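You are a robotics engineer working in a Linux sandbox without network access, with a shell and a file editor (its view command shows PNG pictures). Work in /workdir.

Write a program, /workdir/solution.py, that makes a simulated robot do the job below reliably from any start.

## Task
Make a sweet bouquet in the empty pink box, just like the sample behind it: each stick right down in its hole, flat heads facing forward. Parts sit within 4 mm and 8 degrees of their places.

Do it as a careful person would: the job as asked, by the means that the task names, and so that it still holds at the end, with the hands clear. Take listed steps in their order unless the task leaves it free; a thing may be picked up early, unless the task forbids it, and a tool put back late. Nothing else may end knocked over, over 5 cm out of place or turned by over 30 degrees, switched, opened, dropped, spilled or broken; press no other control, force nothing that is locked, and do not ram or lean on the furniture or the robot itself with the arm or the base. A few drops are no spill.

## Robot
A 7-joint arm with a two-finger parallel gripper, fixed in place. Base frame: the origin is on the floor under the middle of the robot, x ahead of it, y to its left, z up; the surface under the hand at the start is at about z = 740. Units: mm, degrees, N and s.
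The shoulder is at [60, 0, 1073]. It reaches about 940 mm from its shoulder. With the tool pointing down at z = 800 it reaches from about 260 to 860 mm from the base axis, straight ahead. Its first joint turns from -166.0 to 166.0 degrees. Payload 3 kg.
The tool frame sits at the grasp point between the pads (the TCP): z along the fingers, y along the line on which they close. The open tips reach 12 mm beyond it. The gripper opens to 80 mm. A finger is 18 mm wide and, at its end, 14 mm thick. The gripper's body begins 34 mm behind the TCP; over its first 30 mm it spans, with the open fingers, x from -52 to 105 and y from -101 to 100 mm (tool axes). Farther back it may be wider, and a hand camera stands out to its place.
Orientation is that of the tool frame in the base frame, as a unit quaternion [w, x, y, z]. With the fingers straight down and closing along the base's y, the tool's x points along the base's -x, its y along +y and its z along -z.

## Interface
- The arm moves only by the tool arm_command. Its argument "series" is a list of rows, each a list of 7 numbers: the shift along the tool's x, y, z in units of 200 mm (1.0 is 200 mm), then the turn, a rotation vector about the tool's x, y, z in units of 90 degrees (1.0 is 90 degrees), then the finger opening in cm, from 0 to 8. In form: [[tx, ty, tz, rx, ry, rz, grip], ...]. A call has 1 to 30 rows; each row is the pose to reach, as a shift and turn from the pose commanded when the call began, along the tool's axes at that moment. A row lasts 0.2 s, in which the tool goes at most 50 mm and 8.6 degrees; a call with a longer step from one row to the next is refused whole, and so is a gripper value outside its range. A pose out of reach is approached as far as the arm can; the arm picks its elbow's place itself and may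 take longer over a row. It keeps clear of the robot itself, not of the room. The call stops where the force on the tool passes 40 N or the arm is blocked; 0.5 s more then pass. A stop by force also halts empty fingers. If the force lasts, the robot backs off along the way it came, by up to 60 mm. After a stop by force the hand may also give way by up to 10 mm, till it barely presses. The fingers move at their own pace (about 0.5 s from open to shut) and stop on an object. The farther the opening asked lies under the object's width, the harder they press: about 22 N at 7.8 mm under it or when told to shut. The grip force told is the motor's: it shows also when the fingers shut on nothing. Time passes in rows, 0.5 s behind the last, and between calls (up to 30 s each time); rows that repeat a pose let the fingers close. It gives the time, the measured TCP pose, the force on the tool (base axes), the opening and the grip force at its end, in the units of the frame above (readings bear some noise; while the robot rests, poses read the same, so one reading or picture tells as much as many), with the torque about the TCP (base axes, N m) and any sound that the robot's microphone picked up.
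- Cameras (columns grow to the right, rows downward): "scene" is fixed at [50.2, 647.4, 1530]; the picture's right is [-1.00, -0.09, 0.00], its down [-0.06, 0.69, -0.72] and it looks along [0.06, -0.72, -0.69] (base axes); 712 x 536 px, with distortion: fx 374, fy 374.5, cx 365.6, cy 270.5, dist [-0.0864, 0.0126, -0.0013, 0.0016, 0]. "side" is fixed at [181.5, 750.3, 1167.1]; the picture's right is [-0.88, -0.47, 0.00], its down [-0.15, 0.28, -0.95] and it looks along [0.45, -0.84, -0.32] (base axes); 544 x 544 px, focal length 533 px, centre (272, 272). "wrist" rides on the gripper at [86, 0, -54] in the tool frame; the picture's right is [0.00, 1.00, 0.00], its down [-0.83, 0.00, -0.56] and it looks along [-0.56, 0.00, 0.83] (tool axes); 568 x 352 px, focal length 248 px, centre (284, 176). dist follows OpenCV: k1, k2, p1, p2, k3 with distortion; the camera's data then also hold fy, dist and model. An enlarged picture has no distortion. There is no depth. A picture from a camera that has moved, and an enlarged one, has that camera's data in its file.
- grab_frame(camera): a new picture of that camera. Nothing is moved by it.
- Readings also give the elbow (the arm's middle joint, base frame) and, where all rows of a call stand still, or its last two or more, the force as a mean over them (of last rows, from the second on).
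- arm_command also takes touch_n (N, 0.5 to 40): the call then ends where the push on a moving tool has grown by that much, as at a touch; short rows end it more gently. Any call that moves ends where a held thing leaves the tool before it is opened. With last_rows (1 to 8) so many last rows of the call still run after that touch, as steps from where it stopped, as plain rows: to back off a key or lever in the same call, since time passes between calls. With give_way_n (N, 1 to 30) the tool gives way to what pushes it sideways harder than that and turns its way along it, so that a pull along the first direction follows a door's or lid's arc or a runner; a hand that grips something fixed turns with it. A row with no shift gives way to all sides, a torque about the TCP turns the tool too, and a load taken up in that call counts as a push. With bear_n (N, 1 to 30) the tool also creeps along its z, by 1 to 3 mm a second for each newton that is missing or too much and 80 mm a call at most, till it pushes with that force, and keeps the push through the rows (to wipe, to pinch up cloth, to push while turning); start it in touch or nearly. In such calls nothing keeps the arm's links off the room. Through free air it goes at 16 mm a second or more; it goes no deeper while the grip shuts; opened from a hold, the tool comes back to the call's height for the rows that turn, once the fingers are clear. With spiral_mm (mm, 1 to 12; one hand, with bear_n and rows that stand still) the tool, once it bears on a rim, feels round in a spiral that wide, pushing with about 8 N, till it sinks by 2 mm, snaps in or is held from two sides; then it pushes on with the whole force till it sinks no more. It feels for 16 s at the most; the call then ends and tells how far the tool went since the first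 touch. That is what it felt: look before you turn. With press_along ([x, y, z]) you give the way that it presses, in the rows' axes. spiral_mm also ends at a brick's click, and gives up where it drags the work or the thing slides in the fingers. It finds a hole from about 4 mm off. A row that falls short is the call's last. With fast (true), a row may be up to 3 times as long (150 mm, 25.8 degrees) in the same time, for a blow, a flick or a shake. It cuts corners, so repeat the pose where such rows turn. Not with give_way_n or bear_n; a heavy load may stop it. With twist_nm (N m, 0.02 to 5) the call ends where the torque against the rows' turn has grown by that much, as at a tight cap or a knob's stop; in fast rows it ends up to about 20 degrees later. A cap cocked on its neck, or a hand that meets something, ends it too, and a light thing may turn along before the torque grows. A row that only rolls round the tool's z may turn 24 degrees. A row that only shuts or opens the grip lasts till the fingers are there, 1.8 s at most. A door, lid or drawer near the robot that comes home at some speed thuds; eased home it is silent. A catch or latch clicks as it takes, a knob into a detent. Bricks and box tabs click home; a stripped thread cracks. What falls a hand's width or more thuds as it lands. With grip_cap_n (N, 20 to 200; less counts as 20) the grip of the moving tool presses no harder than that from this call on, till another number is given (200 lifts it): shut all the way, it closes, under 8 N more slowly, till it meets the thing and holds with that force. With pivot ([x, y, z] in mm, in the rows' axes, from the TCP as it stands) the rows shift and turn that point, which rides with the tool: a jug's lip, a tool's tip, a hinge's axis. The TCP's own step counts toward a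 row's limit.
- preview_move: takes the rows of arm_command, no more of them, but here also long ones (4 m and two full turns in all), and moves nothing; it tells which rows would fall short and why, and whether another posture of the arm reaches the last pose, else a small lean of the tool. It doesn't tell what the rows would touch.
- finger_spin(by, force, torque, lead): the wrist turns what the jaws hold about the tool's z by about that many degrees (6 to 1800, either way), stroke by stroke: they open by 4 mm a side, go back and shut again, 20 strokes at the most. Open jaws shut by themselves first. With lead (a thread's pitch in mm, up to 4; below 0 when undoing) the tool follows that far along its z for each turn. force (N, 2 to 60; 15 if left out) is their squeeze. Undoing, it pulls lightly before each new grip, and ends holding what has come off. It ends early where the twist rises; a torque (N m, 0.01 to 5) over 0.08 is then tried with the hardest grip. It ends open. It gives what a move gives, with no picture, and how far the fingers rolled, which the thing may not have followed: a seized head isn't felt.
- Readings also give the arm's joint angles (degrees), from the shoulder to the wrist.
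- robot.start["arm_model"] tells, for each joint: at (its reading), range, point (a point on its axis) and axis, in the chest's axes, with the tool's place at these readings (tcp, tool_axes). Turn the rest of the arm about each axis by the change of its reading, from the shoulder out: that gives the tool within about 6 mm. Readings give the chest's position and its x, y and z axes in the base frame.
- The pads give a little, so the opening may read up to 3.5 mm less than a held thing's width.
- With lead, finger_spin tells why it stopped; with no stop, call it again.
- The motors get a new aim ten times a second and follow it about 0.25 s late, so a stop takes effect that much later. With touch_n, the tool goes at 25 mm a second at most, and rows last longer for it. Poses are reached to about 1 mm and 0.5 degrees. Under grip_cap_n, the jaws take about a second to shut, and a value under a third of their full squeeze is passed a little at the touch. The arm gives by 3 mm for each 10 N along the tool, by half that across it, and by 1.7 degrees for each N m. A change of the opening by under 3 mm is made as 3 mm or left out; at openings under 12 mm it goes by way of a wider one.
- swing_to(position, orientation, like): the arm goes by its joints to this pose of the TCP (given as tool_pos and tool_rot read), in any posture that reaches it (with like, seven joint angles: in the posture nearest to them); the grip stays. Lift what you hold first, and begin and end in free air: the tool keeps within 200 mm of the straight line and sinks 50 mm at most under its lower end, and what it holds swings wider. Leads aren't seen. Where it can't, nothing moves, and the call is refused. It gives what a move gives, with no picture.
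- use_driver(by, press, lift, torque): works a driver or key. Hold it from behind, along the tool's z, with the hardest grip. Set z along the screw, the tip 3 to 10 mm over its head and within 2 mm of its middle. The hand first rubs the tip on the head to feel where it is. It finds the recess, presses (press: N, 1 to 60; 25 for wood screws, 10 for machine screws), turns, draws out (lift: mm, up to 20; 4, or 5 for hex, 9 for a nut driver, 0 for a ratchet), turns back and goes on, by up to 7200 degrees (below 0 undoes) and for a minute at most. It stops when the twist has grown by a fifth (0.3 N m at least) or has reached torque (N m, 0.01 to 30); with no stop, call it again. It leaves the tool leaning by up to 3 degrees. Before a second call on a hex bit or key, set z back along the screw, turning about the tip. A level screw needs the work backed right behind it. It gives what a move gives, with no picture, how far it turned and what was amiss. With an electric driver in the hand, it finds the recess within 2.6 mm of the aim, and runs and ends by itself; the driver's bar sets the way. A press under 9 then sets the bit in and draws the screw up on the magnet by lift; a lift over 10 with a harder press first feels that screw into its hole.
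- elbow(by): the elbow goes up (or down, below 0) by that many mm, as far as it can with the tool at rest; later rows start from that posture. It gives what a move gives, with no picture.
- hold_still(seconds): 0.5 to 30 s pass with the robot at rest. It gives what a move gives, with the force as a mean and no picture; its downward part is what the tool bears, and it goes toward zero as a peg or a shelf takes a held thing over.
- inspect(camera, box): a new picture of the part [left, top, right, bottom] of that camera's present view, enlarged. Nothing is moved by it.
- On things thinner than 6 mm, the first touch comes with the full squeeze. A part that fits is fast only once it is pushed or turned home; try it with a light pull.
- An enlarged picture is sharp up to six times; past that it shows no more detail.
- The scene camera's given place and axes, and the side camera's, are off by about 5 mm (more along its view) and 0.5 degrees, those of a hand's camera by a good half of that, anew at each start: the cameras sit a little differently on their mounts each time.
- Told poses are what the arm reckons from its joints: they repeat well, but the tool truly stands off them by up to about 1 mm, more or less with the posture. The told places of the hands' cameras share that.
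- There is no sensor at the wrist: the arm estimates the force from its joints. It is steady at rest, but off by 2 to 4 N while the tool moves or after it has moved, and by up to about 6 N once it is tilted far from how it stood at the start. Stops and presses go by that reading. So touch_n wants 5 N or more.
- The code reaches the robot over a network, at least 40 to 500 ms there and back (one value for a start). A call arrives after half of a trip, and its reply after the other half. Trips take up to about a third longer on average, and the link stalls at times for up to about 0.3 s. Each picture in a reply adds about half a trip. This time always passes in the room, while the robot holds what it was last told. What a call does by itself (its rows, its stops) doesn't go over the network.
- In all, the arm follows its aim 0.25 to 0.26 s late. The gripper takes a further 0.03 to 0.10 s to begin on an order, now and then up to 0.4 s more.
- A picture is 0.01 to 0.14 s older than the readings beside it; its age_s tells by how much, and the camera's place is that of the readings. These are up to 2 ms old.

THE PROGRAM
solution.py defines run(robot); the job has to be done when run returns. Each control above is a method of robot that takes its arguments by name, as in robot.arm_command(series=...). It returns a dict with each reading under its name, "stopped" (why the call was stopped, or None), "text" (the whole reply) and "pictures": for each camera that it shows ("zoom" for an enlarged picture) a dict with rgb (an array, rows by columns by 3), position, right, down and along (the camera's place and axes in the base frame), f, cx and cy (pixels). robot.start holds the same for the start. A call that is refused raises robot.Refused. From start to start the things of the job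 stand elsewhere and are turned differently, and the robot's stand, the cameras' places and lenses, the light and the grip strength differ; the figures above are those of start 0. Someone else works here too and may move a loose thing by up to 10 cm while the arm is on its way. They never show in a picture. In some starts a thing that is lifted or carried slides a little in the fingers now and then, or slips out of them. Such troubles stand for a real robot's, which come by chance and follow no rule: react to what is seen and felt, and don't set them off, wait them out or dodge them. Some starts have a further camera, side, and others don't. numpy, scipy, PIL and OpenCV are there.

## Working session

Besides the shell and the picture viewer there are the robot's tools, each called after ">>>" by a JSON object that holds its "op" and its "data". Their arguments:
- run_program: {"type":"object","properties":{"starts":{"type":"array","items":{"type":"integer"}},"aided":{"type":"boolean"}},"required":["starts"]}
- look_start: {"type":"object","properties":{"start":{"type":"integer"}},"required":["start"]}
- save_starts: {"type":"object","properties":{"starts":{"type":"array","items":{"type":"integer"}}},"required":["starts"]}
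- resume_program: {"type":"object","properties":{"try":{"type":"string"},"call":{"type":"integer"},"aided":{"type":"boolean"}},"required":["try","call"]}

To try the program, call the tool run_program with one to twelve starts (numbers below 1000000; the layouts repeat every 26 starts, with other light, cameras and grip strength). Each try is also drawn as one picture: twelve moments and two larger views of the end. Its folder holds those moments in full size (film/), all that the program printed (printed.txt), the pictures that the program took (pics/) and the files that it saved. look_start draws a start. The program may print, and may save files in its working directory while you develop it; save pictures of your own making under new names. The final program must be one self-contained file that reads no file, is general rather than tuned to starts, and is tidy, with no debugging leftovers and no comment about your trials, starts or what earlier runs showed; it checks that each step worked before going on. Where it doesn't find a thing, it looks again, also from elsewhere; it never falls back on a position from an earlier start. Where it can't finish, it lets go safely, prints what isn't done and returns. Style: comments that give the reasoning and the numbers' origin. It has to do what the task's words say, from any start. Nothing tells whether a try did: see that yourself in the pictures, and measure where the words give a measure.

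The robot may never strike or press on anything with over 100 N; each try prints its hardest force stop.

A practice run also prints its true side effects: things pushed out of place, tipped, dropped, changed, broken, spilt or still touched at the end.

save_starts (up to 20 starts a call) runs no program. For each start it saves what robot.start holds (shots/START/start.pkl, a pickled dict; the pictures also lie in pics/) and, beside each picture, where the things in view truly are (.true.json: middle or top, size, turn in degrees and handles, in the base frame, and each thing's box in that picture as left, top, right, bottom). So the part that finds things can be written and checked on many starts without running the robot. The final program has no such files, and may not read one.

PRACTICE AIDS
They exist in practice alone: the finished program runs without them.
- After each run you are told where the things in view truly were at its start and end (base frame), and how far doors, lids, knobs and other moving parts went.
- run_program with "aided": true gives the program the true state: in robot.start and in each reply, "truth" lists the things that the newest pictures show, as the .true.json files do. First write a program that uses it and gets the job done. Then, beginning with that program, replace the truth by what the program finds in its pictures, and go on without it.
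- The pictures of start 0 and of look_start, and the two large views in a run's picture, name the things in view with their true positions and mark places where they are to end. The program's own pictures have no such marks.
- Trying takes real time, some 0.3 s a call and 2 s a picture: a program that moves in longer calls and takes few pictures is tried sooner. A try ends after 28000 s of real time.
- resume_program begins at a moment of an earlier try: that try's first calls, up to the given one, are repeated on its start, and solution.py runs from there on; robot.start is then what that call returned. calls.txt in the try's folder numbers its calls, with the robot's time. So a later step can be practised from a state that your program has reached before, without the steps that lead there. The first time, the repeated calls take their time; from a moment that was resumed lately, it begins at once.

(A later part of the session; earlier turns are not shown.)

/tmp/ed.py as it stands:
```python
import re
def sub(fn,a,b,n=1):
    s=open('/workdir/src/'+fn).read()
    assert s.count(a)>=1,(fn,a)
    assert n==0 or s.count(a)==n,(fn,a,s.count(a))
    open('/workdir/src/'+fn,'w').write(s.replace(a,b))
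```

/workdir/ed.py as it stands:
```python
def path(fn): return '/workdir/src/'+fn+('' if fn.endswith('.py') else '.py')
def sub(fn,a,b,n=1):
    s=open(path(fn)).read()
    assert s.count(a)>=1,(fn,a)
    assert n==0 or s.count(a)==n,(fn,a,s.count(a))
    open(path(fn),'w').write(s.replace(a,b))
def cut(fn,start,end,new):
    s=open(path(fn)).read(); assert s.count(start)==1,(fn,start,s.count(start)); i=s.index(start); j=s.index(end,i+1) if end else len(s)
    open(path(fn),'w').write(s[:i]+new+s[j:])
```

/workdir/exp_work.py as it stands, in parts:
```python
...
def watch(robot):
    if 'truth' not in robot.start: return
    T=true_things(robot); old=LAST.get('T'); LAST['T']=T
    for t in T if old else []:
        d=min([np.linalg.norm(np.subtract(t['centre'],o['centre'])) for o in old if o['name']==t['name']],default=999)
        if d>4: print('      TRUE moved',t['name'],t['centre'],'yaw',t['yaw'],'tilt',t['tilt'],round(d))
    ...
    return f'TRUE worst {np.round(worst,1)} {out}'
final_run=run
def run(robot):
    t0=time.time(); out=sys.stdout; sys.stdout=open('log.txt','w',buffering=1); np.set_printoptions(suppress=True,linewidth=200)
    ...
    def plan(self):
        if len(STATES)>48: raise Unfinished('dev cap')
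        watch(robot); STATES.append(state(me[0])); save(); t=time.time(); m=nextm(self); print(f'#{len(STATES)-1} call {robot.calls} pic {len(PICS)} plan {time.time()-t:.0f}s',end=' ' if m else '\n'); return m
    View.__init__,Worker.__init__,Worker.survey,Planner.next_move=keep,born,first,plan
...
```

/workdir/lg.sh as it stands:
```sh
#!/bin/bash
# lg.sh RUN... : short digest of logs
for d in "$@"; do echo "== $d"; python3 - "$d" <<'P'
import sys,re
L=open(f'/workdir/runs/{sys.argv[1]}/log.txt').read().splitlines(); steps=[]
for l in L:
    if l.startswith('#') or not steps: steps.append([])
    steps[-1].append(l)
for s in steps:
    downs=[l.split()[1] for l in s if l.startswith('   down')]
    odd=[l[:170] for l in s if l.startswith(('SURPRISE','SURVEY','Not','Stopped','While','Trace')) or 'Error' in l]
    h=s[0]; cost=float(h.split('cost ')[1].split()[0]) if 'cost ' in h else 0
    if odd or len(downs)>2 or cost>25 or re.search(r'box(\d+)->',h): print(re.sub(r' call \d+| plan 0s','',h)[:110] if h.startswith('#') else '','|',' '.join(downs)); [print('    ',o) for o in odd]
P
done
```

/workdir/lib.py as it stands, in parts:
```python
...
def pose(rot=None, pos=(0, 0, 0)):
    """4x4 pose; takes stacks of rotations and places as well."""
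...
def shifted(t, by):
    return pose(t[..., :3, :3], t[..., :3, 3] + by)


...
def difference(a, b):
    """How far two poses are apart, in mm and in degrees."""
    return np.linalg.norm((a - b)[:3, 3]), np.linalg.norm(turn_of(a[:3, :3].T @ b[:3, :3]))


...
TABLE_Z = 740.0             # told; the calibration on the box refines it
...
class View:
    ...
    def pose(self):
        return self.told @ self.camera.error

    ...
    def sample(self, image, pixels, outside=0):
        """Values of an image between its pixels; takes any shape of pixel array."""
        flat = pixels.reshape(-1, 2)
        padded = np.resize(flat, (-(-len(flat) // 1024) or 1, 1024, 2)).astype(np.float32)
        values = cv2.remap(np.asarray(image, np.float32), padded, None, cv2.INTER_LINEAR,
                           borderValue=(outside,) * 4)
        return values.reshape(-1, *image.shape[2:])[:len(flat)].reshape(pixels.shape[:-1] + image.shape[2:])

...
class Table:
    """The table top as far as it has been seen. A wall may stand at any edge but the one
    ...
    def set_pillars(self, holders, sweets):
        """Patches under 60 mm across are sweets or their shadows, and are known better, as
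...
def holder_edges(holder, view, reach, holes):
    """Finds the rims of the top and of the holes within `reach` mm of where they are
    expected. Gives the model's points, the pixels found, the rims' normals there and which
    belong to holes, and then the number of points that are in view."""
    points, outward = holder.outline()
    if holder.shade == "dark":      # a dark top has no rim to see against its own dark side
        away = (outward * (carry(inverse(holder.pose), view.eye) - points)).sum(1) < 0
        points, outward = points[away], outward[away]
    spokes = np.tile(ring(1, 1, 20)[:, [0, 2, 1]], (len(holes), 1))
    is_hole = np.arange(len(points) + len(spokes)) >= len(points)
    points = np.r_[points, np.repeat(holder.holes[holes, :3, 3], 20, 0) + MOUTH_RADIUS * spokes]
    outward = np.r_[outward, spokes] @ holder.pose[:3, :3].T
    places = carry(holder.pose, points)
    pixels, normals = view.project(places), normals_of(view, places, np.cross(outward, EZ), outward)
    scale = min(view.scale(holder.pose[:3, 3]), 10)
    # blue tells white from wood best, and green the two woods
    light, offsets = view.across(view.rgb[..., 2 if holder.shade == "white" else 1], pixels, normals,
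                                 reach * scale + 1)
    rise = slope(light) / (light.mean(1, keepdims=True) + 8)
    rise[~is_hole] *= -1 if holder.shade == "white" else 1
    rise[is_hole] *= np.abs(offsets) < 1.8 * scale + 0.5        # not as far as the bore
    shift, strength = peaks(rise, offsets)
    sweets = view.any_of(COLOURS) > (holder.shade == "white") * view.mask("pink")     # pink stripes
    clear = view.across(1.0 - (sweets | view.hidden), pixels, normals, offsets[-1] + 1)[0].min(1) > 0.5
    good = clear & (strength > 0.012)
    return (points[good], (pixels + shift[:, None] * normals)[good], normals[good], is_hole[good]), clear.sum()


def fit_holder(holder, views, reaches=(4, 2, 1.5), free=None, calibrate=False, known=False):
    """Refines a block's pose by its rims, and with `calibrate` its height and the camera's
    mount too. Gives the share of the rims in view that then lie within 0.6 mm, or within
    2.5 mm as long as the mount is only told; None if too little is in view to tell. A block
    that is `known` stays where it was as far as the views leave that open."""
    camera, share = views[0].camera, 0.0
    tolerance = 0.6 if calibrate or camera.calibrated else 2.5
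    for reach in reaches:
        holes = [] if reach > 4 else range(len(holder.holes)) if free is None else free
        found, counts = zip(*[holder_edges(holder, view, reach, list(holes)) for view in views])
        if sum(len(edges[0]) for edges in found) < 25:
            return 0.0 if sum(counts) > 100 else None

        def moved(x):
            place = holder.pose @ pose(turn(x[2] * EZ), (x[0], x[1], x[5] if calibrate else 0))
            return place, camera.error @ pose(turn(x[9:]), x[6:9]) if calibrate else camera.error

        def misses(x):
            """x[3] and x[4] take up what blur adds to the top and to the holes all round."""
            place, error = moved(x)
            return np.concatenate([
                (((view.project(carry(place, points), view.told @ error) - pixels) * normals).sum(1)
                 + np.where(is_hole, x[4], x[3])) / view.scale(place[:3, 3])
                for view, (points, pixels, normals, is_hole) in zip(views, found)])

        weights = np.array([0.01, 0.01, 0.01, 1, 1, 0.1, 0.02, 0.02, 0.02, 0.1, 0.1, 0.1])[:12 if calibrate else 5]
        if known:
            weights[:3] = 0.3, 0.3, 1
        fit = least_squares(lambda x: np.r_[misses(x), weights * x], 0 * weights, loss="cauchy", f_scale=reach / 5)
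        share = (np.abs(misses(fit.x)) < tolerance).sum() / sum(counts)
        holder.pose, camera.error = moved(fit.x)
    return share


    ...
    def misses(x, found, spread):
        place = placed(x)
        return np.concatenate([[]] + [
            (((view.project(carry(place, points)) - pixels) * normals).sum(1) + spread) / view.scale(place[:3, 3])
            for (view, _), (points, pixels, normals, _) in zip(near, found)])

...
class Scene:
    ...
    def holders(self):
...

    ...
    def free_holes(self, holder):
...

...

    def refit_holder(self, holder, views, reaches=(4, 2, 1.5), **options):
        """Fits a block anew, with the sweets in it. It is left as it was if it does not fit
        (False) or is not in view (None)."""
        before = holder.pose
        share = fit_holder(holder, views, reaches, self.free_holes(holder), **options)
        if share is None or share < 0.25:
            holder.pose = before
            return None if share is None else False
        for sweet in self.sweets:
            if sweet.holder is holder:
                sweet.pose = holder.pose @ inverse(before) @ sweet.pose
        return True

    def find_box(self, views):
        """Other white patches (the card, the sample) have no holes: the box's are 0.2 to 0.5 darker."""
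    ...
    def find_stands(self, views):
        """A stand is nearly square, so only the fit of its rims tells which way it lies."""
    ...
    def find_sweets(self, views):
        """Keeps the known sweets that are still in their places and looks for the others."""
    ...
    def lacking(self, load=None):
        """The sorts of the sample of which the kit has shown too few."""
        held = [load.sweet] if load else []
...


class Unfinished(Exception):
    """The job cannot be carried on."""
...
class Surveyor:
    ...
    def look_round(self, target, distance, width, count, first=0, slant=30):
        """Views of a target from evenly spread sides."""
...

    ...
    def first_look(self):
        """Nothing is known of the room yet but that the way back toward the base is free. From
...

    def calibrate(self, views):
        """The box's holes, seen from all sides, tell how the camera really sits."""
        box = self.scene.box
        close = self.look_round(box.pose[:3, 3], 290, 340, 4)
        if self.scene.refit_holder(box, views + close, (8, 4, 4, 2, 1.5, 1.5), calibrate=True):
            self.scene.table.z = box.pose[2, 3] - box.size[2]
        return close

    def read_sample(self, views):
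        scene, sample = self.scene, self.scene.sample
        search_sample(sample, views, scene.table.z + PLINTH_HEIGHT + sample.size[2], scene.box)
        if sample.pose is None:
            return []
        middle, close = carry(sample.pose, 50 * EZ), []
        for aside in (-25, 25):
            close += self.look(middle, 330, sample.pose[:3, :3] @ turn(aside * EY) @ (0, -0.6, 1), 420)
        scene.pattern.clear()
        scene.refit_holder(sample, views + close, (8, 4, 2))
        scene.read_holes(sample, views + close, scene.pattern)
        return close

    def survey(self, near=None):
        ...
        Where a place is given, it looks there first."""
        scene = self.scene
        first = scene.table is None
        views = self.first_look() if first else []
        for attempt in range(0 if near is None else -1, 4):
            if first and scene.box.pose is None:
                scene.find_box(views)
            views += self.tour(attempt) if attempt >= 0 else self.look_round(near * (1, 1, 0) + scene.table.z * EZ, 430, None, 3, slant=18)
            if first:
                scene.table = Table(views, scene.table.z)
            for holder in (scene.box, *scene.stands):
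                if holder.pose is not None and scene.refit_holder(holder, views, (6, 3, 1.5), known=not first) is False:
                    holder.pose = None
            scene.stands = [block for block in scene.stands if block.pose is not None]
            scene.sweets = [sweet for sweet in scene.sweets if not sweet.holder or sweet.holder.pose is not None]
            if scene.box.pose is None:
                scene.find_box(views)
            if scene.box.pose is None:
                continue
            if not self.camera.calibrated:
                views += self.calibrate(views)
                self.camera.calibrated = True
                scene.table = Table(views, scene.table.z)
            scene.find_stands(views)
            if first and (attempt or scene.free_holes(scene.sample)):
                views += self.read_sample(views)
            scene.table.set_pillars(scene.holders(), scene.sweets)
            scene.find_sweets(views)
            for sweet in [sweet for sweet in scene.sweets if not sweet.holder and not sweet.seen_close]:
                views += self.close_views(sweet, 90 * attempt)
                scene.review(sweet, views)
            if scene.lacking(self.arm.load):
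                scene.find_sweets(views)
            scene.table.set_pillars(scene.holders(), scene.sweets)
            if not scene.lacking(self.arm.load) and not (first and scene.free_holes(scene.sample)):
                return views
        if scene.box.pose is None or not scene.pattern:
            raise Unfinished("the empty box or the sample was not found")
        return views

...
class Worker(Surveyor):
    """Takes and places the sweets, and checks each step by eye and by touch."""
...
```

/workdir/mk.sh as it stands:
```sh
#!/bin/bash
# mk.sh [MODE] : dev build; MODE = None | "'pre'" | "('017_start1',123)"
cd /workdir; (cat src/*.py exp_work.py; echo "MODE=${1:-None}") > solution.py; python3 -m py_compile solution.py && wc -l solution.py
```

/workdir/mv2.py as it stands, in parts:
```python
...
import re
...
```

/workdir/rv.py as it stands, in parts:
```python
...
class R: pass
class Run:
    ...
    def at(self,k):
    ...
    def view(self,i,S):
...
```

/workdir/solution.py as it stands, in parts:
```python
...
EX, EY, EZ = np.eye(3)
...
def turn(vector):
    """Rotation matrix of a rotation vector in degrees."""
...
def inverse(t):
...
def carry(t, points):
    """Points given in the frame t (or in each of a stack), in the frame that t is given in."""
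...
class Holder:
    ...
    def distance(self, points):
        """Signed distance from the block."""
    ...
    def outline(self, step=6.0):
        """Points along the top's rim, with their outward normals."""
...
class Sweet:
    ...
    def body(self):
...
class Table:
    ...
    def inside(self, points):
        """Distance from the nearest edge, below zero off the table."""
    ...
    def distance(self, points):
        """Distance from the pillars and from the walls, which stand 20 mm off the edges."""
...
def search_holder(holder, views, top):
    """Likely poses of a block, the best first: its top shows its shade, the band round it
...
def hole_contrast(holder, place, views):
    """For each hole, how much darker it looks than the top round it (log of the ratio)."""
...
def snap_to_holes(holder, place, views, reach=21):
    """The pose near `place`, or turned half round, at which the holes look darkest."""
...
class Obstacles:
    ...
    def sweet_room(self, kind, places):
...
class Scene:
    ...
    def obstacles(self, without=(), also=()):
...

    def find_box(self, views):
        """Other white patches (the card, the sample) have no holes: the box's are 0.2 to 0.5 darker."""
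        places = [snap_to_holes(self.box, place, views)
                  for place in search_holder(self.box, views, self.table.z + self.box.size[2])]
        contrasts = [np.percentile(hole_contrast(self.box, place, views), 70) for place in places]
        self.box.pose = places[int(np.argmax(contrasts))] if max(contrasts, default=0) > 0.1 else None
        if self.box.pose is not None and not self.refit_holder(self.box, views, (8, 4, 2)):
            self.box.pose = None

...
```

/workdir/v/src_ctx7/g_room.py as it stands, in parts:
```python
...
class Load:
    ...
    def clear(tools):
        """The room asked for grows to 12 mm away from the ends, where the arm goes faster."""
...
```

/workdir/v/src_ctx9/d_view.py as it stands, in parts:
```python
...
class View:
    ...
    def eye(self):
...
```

```bash
cd /workdir && cat > t.py <<'E'
from ed import *
sub('e_find','''    expected. Gives the model's points, the pixels found, the rims' normals there and which
    belong to holes, and then the number of points that are in view."""''','''    expected. Gives the model's points, the pixels found, the rims' normals there and which
    belong to holes. Then, for the rims that face along the block's x and along its y, which
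    of the points found are theirs and how many are in view."""''')
sub('e_find','''    outward = np.r_[outward, spokes] @ holder.pose[:3, :3].T
''','''    faces = np.abs(np.r_[outward, spokes][:, :2]) > 0.9
    outward = np.r_[outward, spokes] @ holder.pose[:3, :3].T
''')
sub('e_find','''    return (points[good], (pixels + shift[:, None] * normals)[good], normals[good], is_hole[good]), clear.sum()''',
'''    found = points[good], (pixels + shift[:, None] * normals)[good], normals[good], is_hole[good]
    return found, faces[good], faces[clear].sum(0)''')
sub('e_find','''    2.5 mm as long as the mount is only told; None if too little is in view to tell. A block
    that is `known` stays where it was as far as the views leave that open."""''','''    2.5 mm as long as the mount is only told; None if too little is in view to tell. It is the
    share of the worse direction, since a block that has slid still fits along the slide. One
    that is `known` stays where it was as far as the views leave that open."""''')
sub('e_find','''        found, counts = zip(*[holder_edges(holder, view, reach, list(holes)) for view in views])
        if sum(len(edges[0]) for edges in found) < 25:
            return 0.0 if sum(counts) > 100 else None
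''','''        found, faces, counts = zip(*[holder_edges(holder, view, reach, list(holes)) for view in views])
        faces, counts = np.vstack(faces), sum(counts)
        if len(faces) < 25:
            return 0.0 if counts.sum() > 70 else None
''')
sub('e_find','''        share = (np.abs(misses(fit.x)) < tolerance).sum() / sum(counts)
''','''        share = ((faces[np.abs(misses(fit.x)) < tolerance].sum(0) + 3) / (counts + 3)).min()
''')
E
python t.py; ./mk.sh; python mv.py 031_start110 031_start124 031_start127 031_start125 029_start120 028_start113; python mv2.py 031_start110 031_start124 031_start115 029_start122 029_start111 | awk '{printf "%s %s %s | ", $4,$5,$7; if (NR%7==0) print ""}'
```

```text
2758 solution.py
box true n 107 [0.71 0.75 0.77 0.81 0.94]
 wrong n 393 none 48 [0.11 0.16 0.22 0.25 0.54] >.25 19
stand true n 146 [0.47 0.57 0.63 0.68 0.89]
 wrong n 546 none 150 [0.13 0.21 0.3  0.35 0.7 ] >.25 81
box 0.88 0.29 | stand 0.81 0.21 | stand 0.77 0.17 | box 0.75 0.36 | stand 0.6 0.4 | stand 0.94 0.25 | box 0.93 0.11 | 
box 0.9 0.36 | stand 0.85 0.15 | stand 0.78 0.17 | box 0.92 0.03 | stand 0.7 0.29 | stand 0.64 0.18 | box 0.86 0.24 | 
stand 0.67 0.21 | stand 0.85 0.14 | box 0.93 0.15 | box 0.82 0.2 | stand 0.74 0.14 | stand 0.75 0.15 | box 0.94 0.36 | 
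stand 0.87 0.12 | box 0.89 0.25 | stand 0.66 0.13 | box 0.83 0.16 | stand 0.81 0.22 | box 0.93 0.18 | box 0.85 0.38 | 
stand 0.88 0.15 | stand 0.71 0.21 | box 0.86 0.26 | stand 0.85 0.22 | box 0.82 0.32 | stand 0.89 0.12 | box 0.82 0.06 | 
stand 0.84 0.15 | stand 0.82 0.17 | box 0.91 0.14 | stand 0.93 0.23 | box 0.92 0.11 | stand 0.64 0.11 | stand 0.72 0.17 | 
box 0.84 0.26 | stand 0.71 0.18 | stand 0.78 0.18 | box 0.77 0.22 | stand 0.82 0.13 | box 0.81 0.17 | stand 0.74 0.22 | 
stand 0.9 0.16 | box 0.93 0.16 | stand 0.97 0.39 | 
```

```bash
cd /workdir && cat > mv3.py <<'E'
from rv import *
import lib
fh=lib.fit_holder
for d in sys.argv[1:]:
    r=Run(d); T=r.at(0); q=R(); q.start=r.D['start']; S=Worker(q); sc=S.scene; out=[]
    def spy(h,*a,**k):
        s=fh(h,*a,**k); out.append(f'{h.name[:2]}{-1 if s is None else s:.2f}'); return s
    lib.fit_holder=spy
    n=r.states[0]['pics']; f0=r.P[0][0]['f']; z=next(i for i in range(n) if r.P[i][0]['f']>1.05*f0)
    V=[r.view(i,S) for i in range(min(n,z+6))]
    sc.table=Table(V[:4],TABLE_Z); sc.find_box(V[:4]); sc.table=Table(V[:z],TABLE_Z); out.append('|')
    if sc.box.pose is not None and sc.refit_holder(sc.box,V[:z],(6,3,1.5)) is False: sc.box.pose=None
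    if sc.box.pose is None: sc.find_box(V[:z])
    out.append('cal'); sc.refit_holder(sc.box,V[:z+4],(8,4,4,2,1.5,1.5),calibrate=True); S.camera.calibrated=True; sc.table.z=sc.box.pose[2,3]-45
    sc.refit_holder(sc.box,V[z:z+4],known=True); out.append('|')
    sc.find_stands(V[:z+4]); sc.sample.pose=shifted(T.scene.sample.pose,(3,-3,0)); sc.refit_holder(sc.sample,V,(8,4,2))
    print(d[-3:],z,*out,[round(min(difference(h.pose,o.pose)[0] for o in T.scene.holders()),1) for h in sc.holders()],flush=True)
E
grep -n "import" dev.py lib.py | head -8; (timeout 560 python mv3.py 031_start110 031_start115 031_start124 031_start125 031_start126 031_start127 029_start111 029_start112 029_start119 029_start120 029_start121 > v/o1.txt 2>&1 &  timeout 560 python mv3.py 029_start122 029_start123 028_start113 028_start114 028_start116 028_start117 028_start118 027_start106 027_start107 027_start108 027_start109 > v/o2.txt 2>&1; wait); cat v/o1.txt v/o2.txt | sed 's/np.float64//g'
```

```text
dev.py:1:import glob,pickle,sys,time
dev.py:3:import os
dev.py:5:from lib import *
dev.py:6:import lib
dev.py:40:import json
dev.py:48:    import os; fn=f"/workdir/v/w/{d.split('start')[1]}.pkl"
dev.py:87:import copyreg
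lib.py:1:import functools
110 19 bo1.00 | bo0.91 cal bo0.87 bo0.93 | st0.63 st0.13 st0.65 st0.10 sa0.56 [(0.1), (0.0), (0.0), (0.0), (0.0)]
115 18 bo0.94 | bo0.45 cal bo0.80 bo0.92 | st0.60 st0.16 st0.61 st0.07 sa0.40 [(0.2), (0.0), (0.0), (0.0), (0.0)]
124 19 bo0.86 | bo0.69 cal bo0.84 bo0.93 | st0.52 st0.10 st0.50 st0.13 sa0.61 [(0.3), (0.0), (0.0), (0.0), (0.0)]
125 18 bo0.61 | bo0.76 cal bo0.87 bo0.96 | st0.62 st0.12 st0.62 st0.13 sa0.55 [(0.0), (0.0), (0.0), (0.0), (0.0)]
126 17 bo0.81 | bo0.60 cal bo0.84 bo0.94 | st0.61 st0.13 st0.63 st0.12 sa0.55 [(0.1), (0.0), (0.0), (0.0), (0.0)]
127 18 bo0.81 | bo0.94 cal bo0.83 bo0.92 | st0.56 st0.13 st0.51 st0.09 sa0.55 [(0.1), (0.0), (0.0), (0.0), (0.0)]
111 19 bo0.97 | bo0.57 cal bo0.91 bo0.96 | st0.54 st0.13 st0.56 st0.12 sa0.62 [(0.1), (0.0), (0.0), (0.0), (0.0)]
112 17 bo0.77 | bo0.83 cal bo0.82 bo0.94 | st0.59 st0.18 st0.53 st0.06 sa0.45 [(0.1), (0.0), (0.0), (0.0), (0.0)]
119 19 bo0.97 | bo0.74 cal bo0.85 bo0.94 | st0.58 st0.10 st0.57 st0.09 sa0.51 [(0.1), (0.0), (0.0), (0.0), (0.0)]
120 19 bo0.99 | bo0.38 cal bo0.84 bo0.91 | st0.07 st0.63 st0.11 st0.72 sa0.42 [(0.2), (0.0), (0.0), (0.0), (0.0)]
121 17 bo1.00 | bo0.95 cal bo0.82 bo0.94 | st0.61 st0.12 st0.52 st0.11 sa0.45 [(0.2), (0.0), (0.0), (0.0), (0.0)]
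122 19 bo0.97 | bo0.81 cal bo0.85 bo0.93 | st0.70 st0.15 st0.58 st0.11 sa0.50 [(0.0), (0.0), (0.0), (0.0), (0.0)]
123 18 bo0.98 | bo0.63 cal bo0.81 bo0.80 | st0.07 st0.70 st0.07 st0.55 sa0.58 [(0.2), (0.0), (0.0), (0.0), (0.0)]
113 17 bo0.98 | bo0.90 cal bo0.88 bo0.95 | st0.73 st0.13 st0.10 st0.69 sa0.62 [(0.1), (0.0), (0.0), (0.0), (0.0)]
114 18 bo0.92 | bo0.75 cal bo0.86 bo0.95 | st0.59 st0.18 st0.63 st0.11 sa0.55 [(0.1), (0.0), (0.0), (0.0), (0.0)]
116 17 bo0.76 | bo0.73 cal bo0.87 bo0.94 | st0.18 st0.59 st0.14 st0.58 sa0.61 [(0.2), (0.0), (0.0), (0.0), (0.0)]
117 18 bo0.85 | bo0.61 cal bo0.80 bo0.95 | st0.63 st0.09 st0.55 st0.11 sa0.44 [(0.1), (0.0), (0.0), (0.0), (0.0)]
118 19 bo0.88 | bo0.74 cal bo0.86 bo0.96 | st0.49 st0.14 st0.05 st0.54 sa0.43 [(0.3), (0.0), (0.0), (0.0), (0.0)]
106 19 bo0.89 | bo0.74 cal bo0.81 bo0.92 | st0.60 st0.08 st0.59 st0.12 sa0.51 [(0.1), (0.0), (0.0), (0.0), (0.0)]
107 15 bo0.89 | bo0.79 cal bo0.84 bo0.93 | st0.68 st0.12 st0.59 st0.12 sa0.53 [(0.1), (0.0), (0.0), (0.0), (0.0)]
108 18 bo0.94 | bo0.93 cal bo0.85 bo0.95 | st0.64 st0.16 st0.15 st0.60 sa0.43 [(0.2), (0.0), (0.0), (0.0), (0.0)]
109 15 bo0.58 | bo0.63 cal bo0.86 bo0.93 | st0.64 st0.11 st0.54 st0.10 sa0.60 [(0.0), (0.0), (0.0), (0.0), (0.0)]
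```

```bash
cd /workdir && cat > t.py <<'E'
from ed import *
sub('h_scene','''        (False) or is not in view (None)."""
        before = holder.pose
        share = fit_holder(holder, views, reaches, self.free_holes(holder), **options)
        if share is None or share < 0.25:''','''        (False) or is not in view (None). A known block that has stayed scores over 0.5."""
        before = holder.pose
        share = fit_holder(holder, views, reaches, self.free_holes(holder), known=known, calibrate=calibrate)
        if share is None or share < (0.4 if known else 0.15):''')
sub('h_scene','reaches=(4, 2, 1.5), **options):','reaches=(4, 2, 1.5), known=False, calibrate=False):')
cut('h_scene','''    def calibrate(self, views):''','''    def read_sample(self, views):''','''    def calibrate(self, views):
        """The box's holes, seen from all sides, tell how the camera really sits. Gives all the
        views so far; but if the box has been moved meanwhile, those are void and it begins anew."""
        scene, box, camera = self.scene, self.scene.box, self.camera
        close = self.look_round(box.pose[:3, 3], 290, 340, 4)
        scene.refit_holder(box, views + close, (8, 4, 4, 2, 1.5, 1.5), calibrate=True)
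        camera.calibrated = True
        if not close or not scene.refit_holder(box, close, known=True):
            camera.calibrated, camera.error, box.pose = False, np.eye(4), None
            return self.first_look()
        scene.table = Table(views + close, box.pose[2, 3] - box.size[2])
        return views + close

''')
sub('h_scene','''            if scene.box.pose is None:
                continue
            if not self.camera.calibrated:
                views += self.calibrate(views)
                self.camera.calibrated = True
                scene.table = Table(views, scene.table.z)
''','''            if scene.box.pose is not None and not self.camera.calibrated:
                views = self.calibrate(views)
            if scene.box.pose is None:
                continue
''')
sub('h_scene','''            scene.table.set_pillars(scene.holders(), scene.sweets)
            scene.find_sweets(views)
''','''            if first:
                scene.table.set_pillars(scene.holders(), scene.sweets)
            scene.find_sweets(views)
''')
sub('h_scene','''            scene.table.set_pillars(scene.holders(), scene.sweets)
            if not scene.lacking(self.arm.load) and not (first and scene.free_holes(scene.sample)):
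                return views
        if scene.box.pose is None or not scene.pattern:
            raise Unfinished("the empty box or the sample was not found")
        return views''','''            if first:
                scene.table.set_pillars(scene.holders(), scene.sweets)
            if not scene.lacking(self.arm.load) and not (first and scene.free_holes(scene.sample)):
                return
        if scene.box.pose is None or not scene.pattern:
            raise Unfinished("the empty box or the sample was not found")''')
E
python t.py; grep -n "error" src/d_view.py | head; grep -n "survey(" src/*.py exp_work.py; sed -n 1,40p src/d_view.py
```

```text
51:        self.error = np.eye(4)      # its true pose in the frame of its told pose
87:        return self.told @ self.camera.error
src/h_scene.py:337:    def survey(self, near=None):
src/j_work.py:296:        self.survey()
src/j_work.py:303:                    self.survey(place)
src/j_work.py:317:                    self.survey()
exp_work.py:79:        t=time.time(); n=len(PICS); survey(self,*a); log('SURVEY',*a,'pics',n,len(PICS),round(time.time()-t),'s lacking',self.scene.lacking(self.arm.load),[f'{s} {np.round(s.pose[:3,3])} q{s.quality:.2f}' for s in self.scene.sweets if not s.holder])

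# ---------------------------------------------------------------- pictures

# Colours are told by two log ratios, a = log(red / green) and b = log(green / blue), taken
# relative to the table's wood, which removes the light's strength and the camera's cast.
# Each entry is the range of a and of b that the stuff shows between gloss and shadow.
SHADES = {
    "wood": (-0.09, 0.09, -0.13, 0.24),
    "red": (0.45, 1.60, -0.44, -0.08),
    "pink": (-0.03, 0.80, -0.72, -0.36),
    "purple": (0.00, 0.50, -1.50, -0.76),
    "blue": (-1.30, -0.27, -1.40, -0.60),
    "green": (-1.40, -0.45, -0.20, 0.80),
    "orange": (0.19, 0.75, -0.06, 1.90),
    "yellow": (-0.35, 0.02, 0.32, 2.20),
    "gold": (-0.35, 0.33, 0.36, 2.20),
    "white": (-0.28, -0.07, -0.45, -0.22),
    "dark": (-0.10, 0.22, -0.36, 0.10),
}
GREY = np.array([-0.19, -0.33])
COLOURS = [colour for colour in SHADES if any(colour in kind.colours for kind in KINDS)]
ALIKE = ({"yellow", "gold"}, {"gold", "orange"}, {"red", "orange"}, {"purple", "pink"})    # in gloss or at rims
# the wrist camera in the tool frame, as told: right, down, along; place
MOUNT = pose(unit([[0, 1, 0], [-0.829, 0, -0.559], [-0.559, 0, 0.829]]).T, [86, 0, -54])


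def alike(colour, other):
    return colour == other or {colour, other} in ALIKE


def disc(radius):
    size = 2 * max(1, int(round(radius))) + 1
    return cv2.getStructuringElement(cv2.MORPH_ELLIPSE, (size, size))


def widened(mask, radius):
    return np.uint8(cv2.distanceTransform(np.uint8(mask == 0), cv2.DIST_L2, 5) <= radius)


def fill_hull(mask, pixels):
```

```bash
cd /workdir && cat > t.py <<'E'
from ed import *
cut('h_scene','''    def find_box(self, views):''','''        if self.box.pose is not None and not self.refit_holder(self.box, views, (8, 4, 2)):''','''    def find_box(self, views):
        """Other white patches (the card, the sample) show no holes: the box's are 0.2 to 0.5
        darker. When it is sought anew, most of them may be filled, but the sample is known."""
        places = [snap_to_holes(self.box, place, views) for place in search_holder(self.box, views, self.table.z + self.box.size[2])
                  if not self.pattern or self.sample.distance(place[:3, 3]) > 30]
        contrasts = [np.percentile(hole_contrast(self.box, place, views), 95 if self.pattern else 70) for place in places]
        self.box.pose = places[int(np.argmax(contrasts))] if max(contrasts, default=0) > 0.1 else None
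''')
s=open('exp_work.py').read()
s=s.replace('''        watch(robot); STATES.append''','''        if SHAKE: shake(me[0],len(STATES))
        watch(robot); STATES.append''')
s=s.replace('''final_run=run
''','''SHAKE=False
def shake(S,k,rng=np.random.default_rng()):
    sc=S.scene
    if S.arm.load: return
    if k in (0,8,18): h=sc.box
    elif k in (3,12): h=sc.stands[k%2]
    elif k==5:
        for s in sc.sweets:
            if not s.holder:
                for _ in range(50):
                    p=shifted(s.pose,rng.uniform(40,100)*turn(rng.uniform(0,360)*EZ)@EX)
                    if sc.obstacles([s]).sweet_room(s.kind,shifted(p,5*EZ)[None])[0]>3 and sc.table.inside(p[:3,3])>60: print('SHAKE',s,(p-s.pose)[:2,3].round()); s.pose=p; break
        return
    else: return
    for _ in range(300):
        p=h.pose@pose(turn(rng.uniform(-15,15)*EZ),rng.uniform(15,100)*turn(rng.uniform(0,360)*EZ)@EX); rim=carry(p,h.outline()[0])-20*EZ
        if min(o.distance(rim).min() for o in sc.holders() if o is not h)>10 and sc.table.distance(rim).min()>10 and all(np.linalg.norm(rim[:,None,:2]-s.body()[:,:2],axis=-1).min()>5 for s in sc.sweets if not s.holder):
            print('SHAKE',h.name,(p-h.pose)[:2,3].round(),difference(p,h.pose)[1].round())
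            for s in sc.sweets:
                if s.holder is h: s.pose=p@inverse(h.pose)@s.pose
            h.pose=p; return
final_run=run
''')
open('exp_work.py','w').write(s)
E
python t.py; cat mk.sh; ./mk.sh "'pre'"; sed -i 's/^SHAKE=False/SHAKE=True/' solution.py; sed -i "s/'Trace'))/'Trace','SHAKE'))/" lg.sh
```

```text
#!/bin/bash
# mk.sh [MODE] : dev build; MODE = None | "'pre'" | "('017_start1',123)"
cd /workdir; (cat src/*.py exp_work.py; echo "MODE=${1:-None}") > solution.py; python3 -m py_compile solution.py && wc -l solution.py
2785 solution.py
```

>>> {"op": "run_program", "data": {"starts": [2,10,14,24], "aided": true}}

```text
start 2: the program ran to its end; ended at 1708 s after 697 calls; force stops 0; side effects: none; picture: runs/032_start2/film.png
truly, at the start (base frame, mm): bouquet box middle [646.0, 58.0, 762.0], turned 79.0 degrees; ball lollipop middle [523.0, 403.0, 785.0], turned -84.0 degrees; ball lollipop middle [541.0, 256.0, 785.0], turned -84.0 degrees; swirl lollipop middle [667.0, 488.0, 746.0], turned 72.0 degrees; bow pick middle [594.0, 337.0, 774.0], turned -83.0 degrees; swirl lollipop middle [602.0, 263.0, 806.0], turned -84.0 degrees; toffee pick middle [552.0, 322.0, 810.0], turned 117.0 degrees; star pick middle [654.0, 342.0, 828.0], turned -84.0 degrees; toffee pick middle [690.0, 245.0, 747.0], turned 121.0 degrees; ball lollipop middle [542.0, -108.0, 785.0], turned -90.0 degrees; ball lollipop middle [542.0, -182.0, 785.0], turned -90.0 degrees; ball lollipop middle [417.0, -237.0, 749.0], turned -10.0 degrees; swirl lollipop middle [606.0, -108.0, 806.0], turned -90.0 degrees; swirl lollipop middle [606.0, -256.0, 806.0], turned -90.0 degrees; star pick middle [665.0, -109.0, 828.0], turned -90.0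 degrees; toffee pick middle [709.0, -354.0, 747.0], turned 127.0 degrees
truly, at the end (base frame, mm): bouquet box middle [646.0, 58.0, 762.0], turned 79.0 degrees; ball lollipop middle [655.0, 16.0, 793.0], turned 68.0 degrees; ball lollipop middle [647.0, -22.0, 792.0], turned 116.0 degrees; swirl lollipop middle [636.0, 85.0, 815.0], turned -100.0 degrees; bow pick middle [694.0, 50.0, 783.0], turned -102.0 degrees; swirl lollipop middle [618.0, -6.0, 813.0], turned -101.0 degrees; toffee pick middle [591.0, 19.0, 839.0], turned 79.0 degrees; star pick middle [617.0, 158.0, 833.0], turned -100.0 degrees; toffee pick middle [600.0, 70.0, 840.0], turned 79.0 degrees; ball lollipop middle [663.0, 56.0, 794.0], turned -96.0 degrees; ball lollipop middle [677.0, 133.0, 792.0], turned -98.0 degrees; ball lollipop middle [670.0, 95.0, 793.0], turned 85.0 degrees; swirl lollipop middle [643.0, 128.0, 813.0], turned 82.0 degrees; swirl lollipop middle [627.0, 37.0, 815.0], turned -101.0 degrees; star pick middle [583.0, -24.0, 833.0], turned 80.0 degrees; toffee pick middle [609.0, 115.0, 839.0], turned 79.0 degrees
t 1803 MB 445 pics 195 steps 33 surprises 8 unfilled [] TRUE worst [3.4 3.  3. ] [] The bouquet is made: 15 sweets stand as in the sample.

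start 10: the program ran to its end; ended at 1152 s after 500 calls; force stops 0; side effects: none; picture: runs/032_start10/film.png
truly, at the start (base frame, mm): bouquet box middle [563.0, -26.0, 762.0], turned -137.0 degrees; ball lollipop middle [518.0, 308.0, 785.0], turned -88.0 degrees; ball lollipop middle [524.0, 160.0, 785.0], turned -88.0 degrees; swirl lollipop middle [578.0, 310.0, 806.0], turned -88.0 degrees; bow pick middle [582.0, 237.0, 774.0], turned -88.0 degrees; swirl lollipop middle [586.0, 163.0, 806.0], turned -88.0 degrees; toffee pick middle [640.0, 311.0, 831.0], turned -88.0 degrees; star pick middle [643.0, 238.0, 828.0], turned -88.0 degrees; toffee pick middle [645.0, 165.0, 831.0], turned -88.0 degrees; ball lollipop middle [542.0, -208.0, 785.0], turned -90.0 degrees; ball lollipop middle [543.0, -282.0, 785.0], turned -90.0 degrees; ball lollipop middle [504.0, -407.0, 753.0], turned 5.0 degrees; swirl lollipop middle [588.0, -185.0, 800.0], turned -63.0 degrees; swirl lollipop middle [606.0, -356.0, 806.0], turned -90.0 degrees; star pick middle [666.0, -209.0, 828.0], turned -90.0 degrees; toffee pick middle [665.0, -356.0, 831.0], turned -90.0 degrees
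truly, at the end (base frame, mm): bouquet box middle [554.0, -18.0, 762.0], turned -141.0 degrees; ball lollipop middle [512.0, -29.0, 793.0], turned 6.0 degrees; ball lollipop middle [605.0, 44.0, 792.0], turned -152.0 degrees; swirl lollipop middle [546.0, -47.0, 815.0], turned -142.0 degrees; bow pick middle [524.0, 19.0, 783.0], turned 38.0 degrees; swirl lollipop middle [617.0, 12.0, 813.0], turned -141.0 degrees; toffee pick middle [621.0, -24.0, 839.0], turned -141.0 degrees; star pick middle [655.0, 4.0, 833.0], turned -142.0 degrees; toffee pick middle [580.0, -56.0, 840.0], turned 38.0 degrees; ball lollipop middle [544.0, -7.0, 794.0], turned -143.0 degrees; ball lollipop middle [483.0, -55.0, 792.0], turned -147.0 degrees; ball lollipop middle [575.0, 20.0, 793.0], turned 171.0 degrees; swirl lollipop middle [511.0, -73.0, 813.0], turned -141.0 degrees; swirl lollipop middle [583.0, -15.0, 815.0], turned 38.0 degrees; star pick middle [511.0, -112.0, 833.0], turned 38.0 degrees; toffee pick middle [545.0, -85.0, 839.0], turned -141.0 degrees
t 1174 MB 334 pics 125 steps 30 surprises 6 unfilled [] TRUE worst [3.5 4.  1. ] [] The bouquet is made: 15 sweets stand as in the sample.

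start 14: the program ran to its end; ended at 1087 s after 538 calls; force stops 0; side effects: none; picture: runs/032_start14/film.png
truly, at the start (base frame, mm): bouquet box middle [606.0, -21.0, 762.0], turned -86.0 degrees; ball lollipop middle [563.0, 340.0, 785.0], turned -95.0 degrees; ball lollipop middle [551.0, 192.0, 785.0], turned -95.0 degrees; swirl lollipop middle [624.0, 333.0, 806.0], turned -95.0 degrees; bow pick middle [619.0, 260.0, 774.0], turned -95.0 degrees; swirl lollipop middle [613.0, 187.0, 806.0], turned -95.0 degrees; toffee pick middle [685.0, 327.0, 831.0], turned -95.0 degrees; star pick middle [679.0, 253.0, 828.0], turned -95.0 degrees; toffee pick middle [707.0, 95.0, 747.0], turned -85.0 degrees; ball lollipop middle [519.0, -207.0, 785.0], turned -85.0 degrees; ball lollipop middle [525.0, -281.0, 785.0], turned -85.0 degrees; ball lollipop middle [531.0, -354.0, 785.0], turned -85.0 degrees; swirl lollipop middle [582.0, -202.0, 806.0], turned -85.0 degrees; swirl lollipop middle [594.0, -349.0, 806.0], turned -85.0 degrees; star pick middle [642.0, -198.0, 828.0], turned -85.0 degrees; toffee pick middle [817.0, -276.0, 747.0], turned 2.0 degrees
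truly, at the end (base frame, mm): bouquet box middle [606.0, -21.0, 762.0], turned -86.0 degrees; ball lollipop middle [588.0, 18.0, 793.0], turned 1.0 degrees; ball lollipop middle [595.0, -101.0, 792.0], turned -31.0 degrees; swirl lollipop middle [624.0, -45.0, 815.0], turned 94.0 degrees; bow pick middle [558.0, -24.0, 783.0], turned 93.0 degrees; swirl lollipop middle [618.0, 47.0, 813.0], turned 93.0 degrees; toffee pick middle [650.0, 30.0, 839.0], turned 94.0 degrees; star pick middle [647.0, 74.0, 833.0], turned -86.0 degrees; toffee pick middle [656.0, -67.0, 839.0], turned -86.0 degrees; ball lollipop middle [590.0, -24.0, 794.0], turned 148.0 degrees; ball lollipop middle [585.0, 56.0, 792.0], turned 97.0 degrees; ball lollipop middle [593.0, -62.0, 793.0], turned -115.0 degrees; swirl lollipop middle [626.0, -88.0, 813.0], turned 94.0 degrees; swirl lollipop middle [621.0, 4.0, 815.0], turned 94.0 degrees; star pick middle [658.0, -111.0, 833.0], turned -86.0 degrees; toffee pick middle [654.0, -21.0, 840.0], turned -86.0 degrees
t 1136 MB 346 pics 137 steps 29 surprises 5 unfilled [] TRUE worst [3.3 3.  1. ] [] The bouquet is made: 15 sweets stand as in the sample.

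start 24: the program ran to its end; ended at 2443 s after 970 calls; force stops 0; side effects: none; picture: runs/032_start24/film.png
truly, at the start (base frame, mm): bouquet box middle [482.0, 453.0, 762.0], turned -166.0 degrees; ball lollipop middle [193.0, 638.0, 785.0], turned -48.0 degrees; ball lollipop middle [293.0, 529.0, 785.0], turned -48.0 degrees; swirl lollipop middle [238.0, 678.0, 806.0], turned -47.0 degrees; bow pick middle [253.0, 775.0, 748.0], turned 55.0 degrees; swirl lollipop middle [339.0, 571.0, 806.0], turned -48.0 degrees; toffee pick middle [297.0, 806.0, 745.0], turned 88.0 degrees; star pick middle [334.0, 665.0, 828.0], turned -47.0 degrees; toffee pick middle [382.0, 611.0, 831.0], turned -48.0 degrees; ball lollipop middle [550.0, 265.0, 785.0], turned -41.0 degrees; ball lollipop middle [612.0, 147.0, 753.0], turned -81.0 degrees; ball lollipop middle [732.0, 126.0, 753.0], turned -91.0 degrees; swirl lollipop middle [590.0, 311.0, 806.0], turned -41.0 degrees; swirl lollipop middle [749.0, 456.0, 746.0], turned -137.0 degrees; star pick middle [632.0, 357.0, 828.0], turned -41.0 degrees; toffee pick middle [752.0, 197.0, 763.0], turned -68.0 degrees
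truly, at the end (base frame, mm): 
t 2583 MB 473 pics 237 steps 50 surprises 8 unfilled [0, 8, 10, 11, 12, 13, 14]  Not done: the gold star for hole 14 is not in its place.
```

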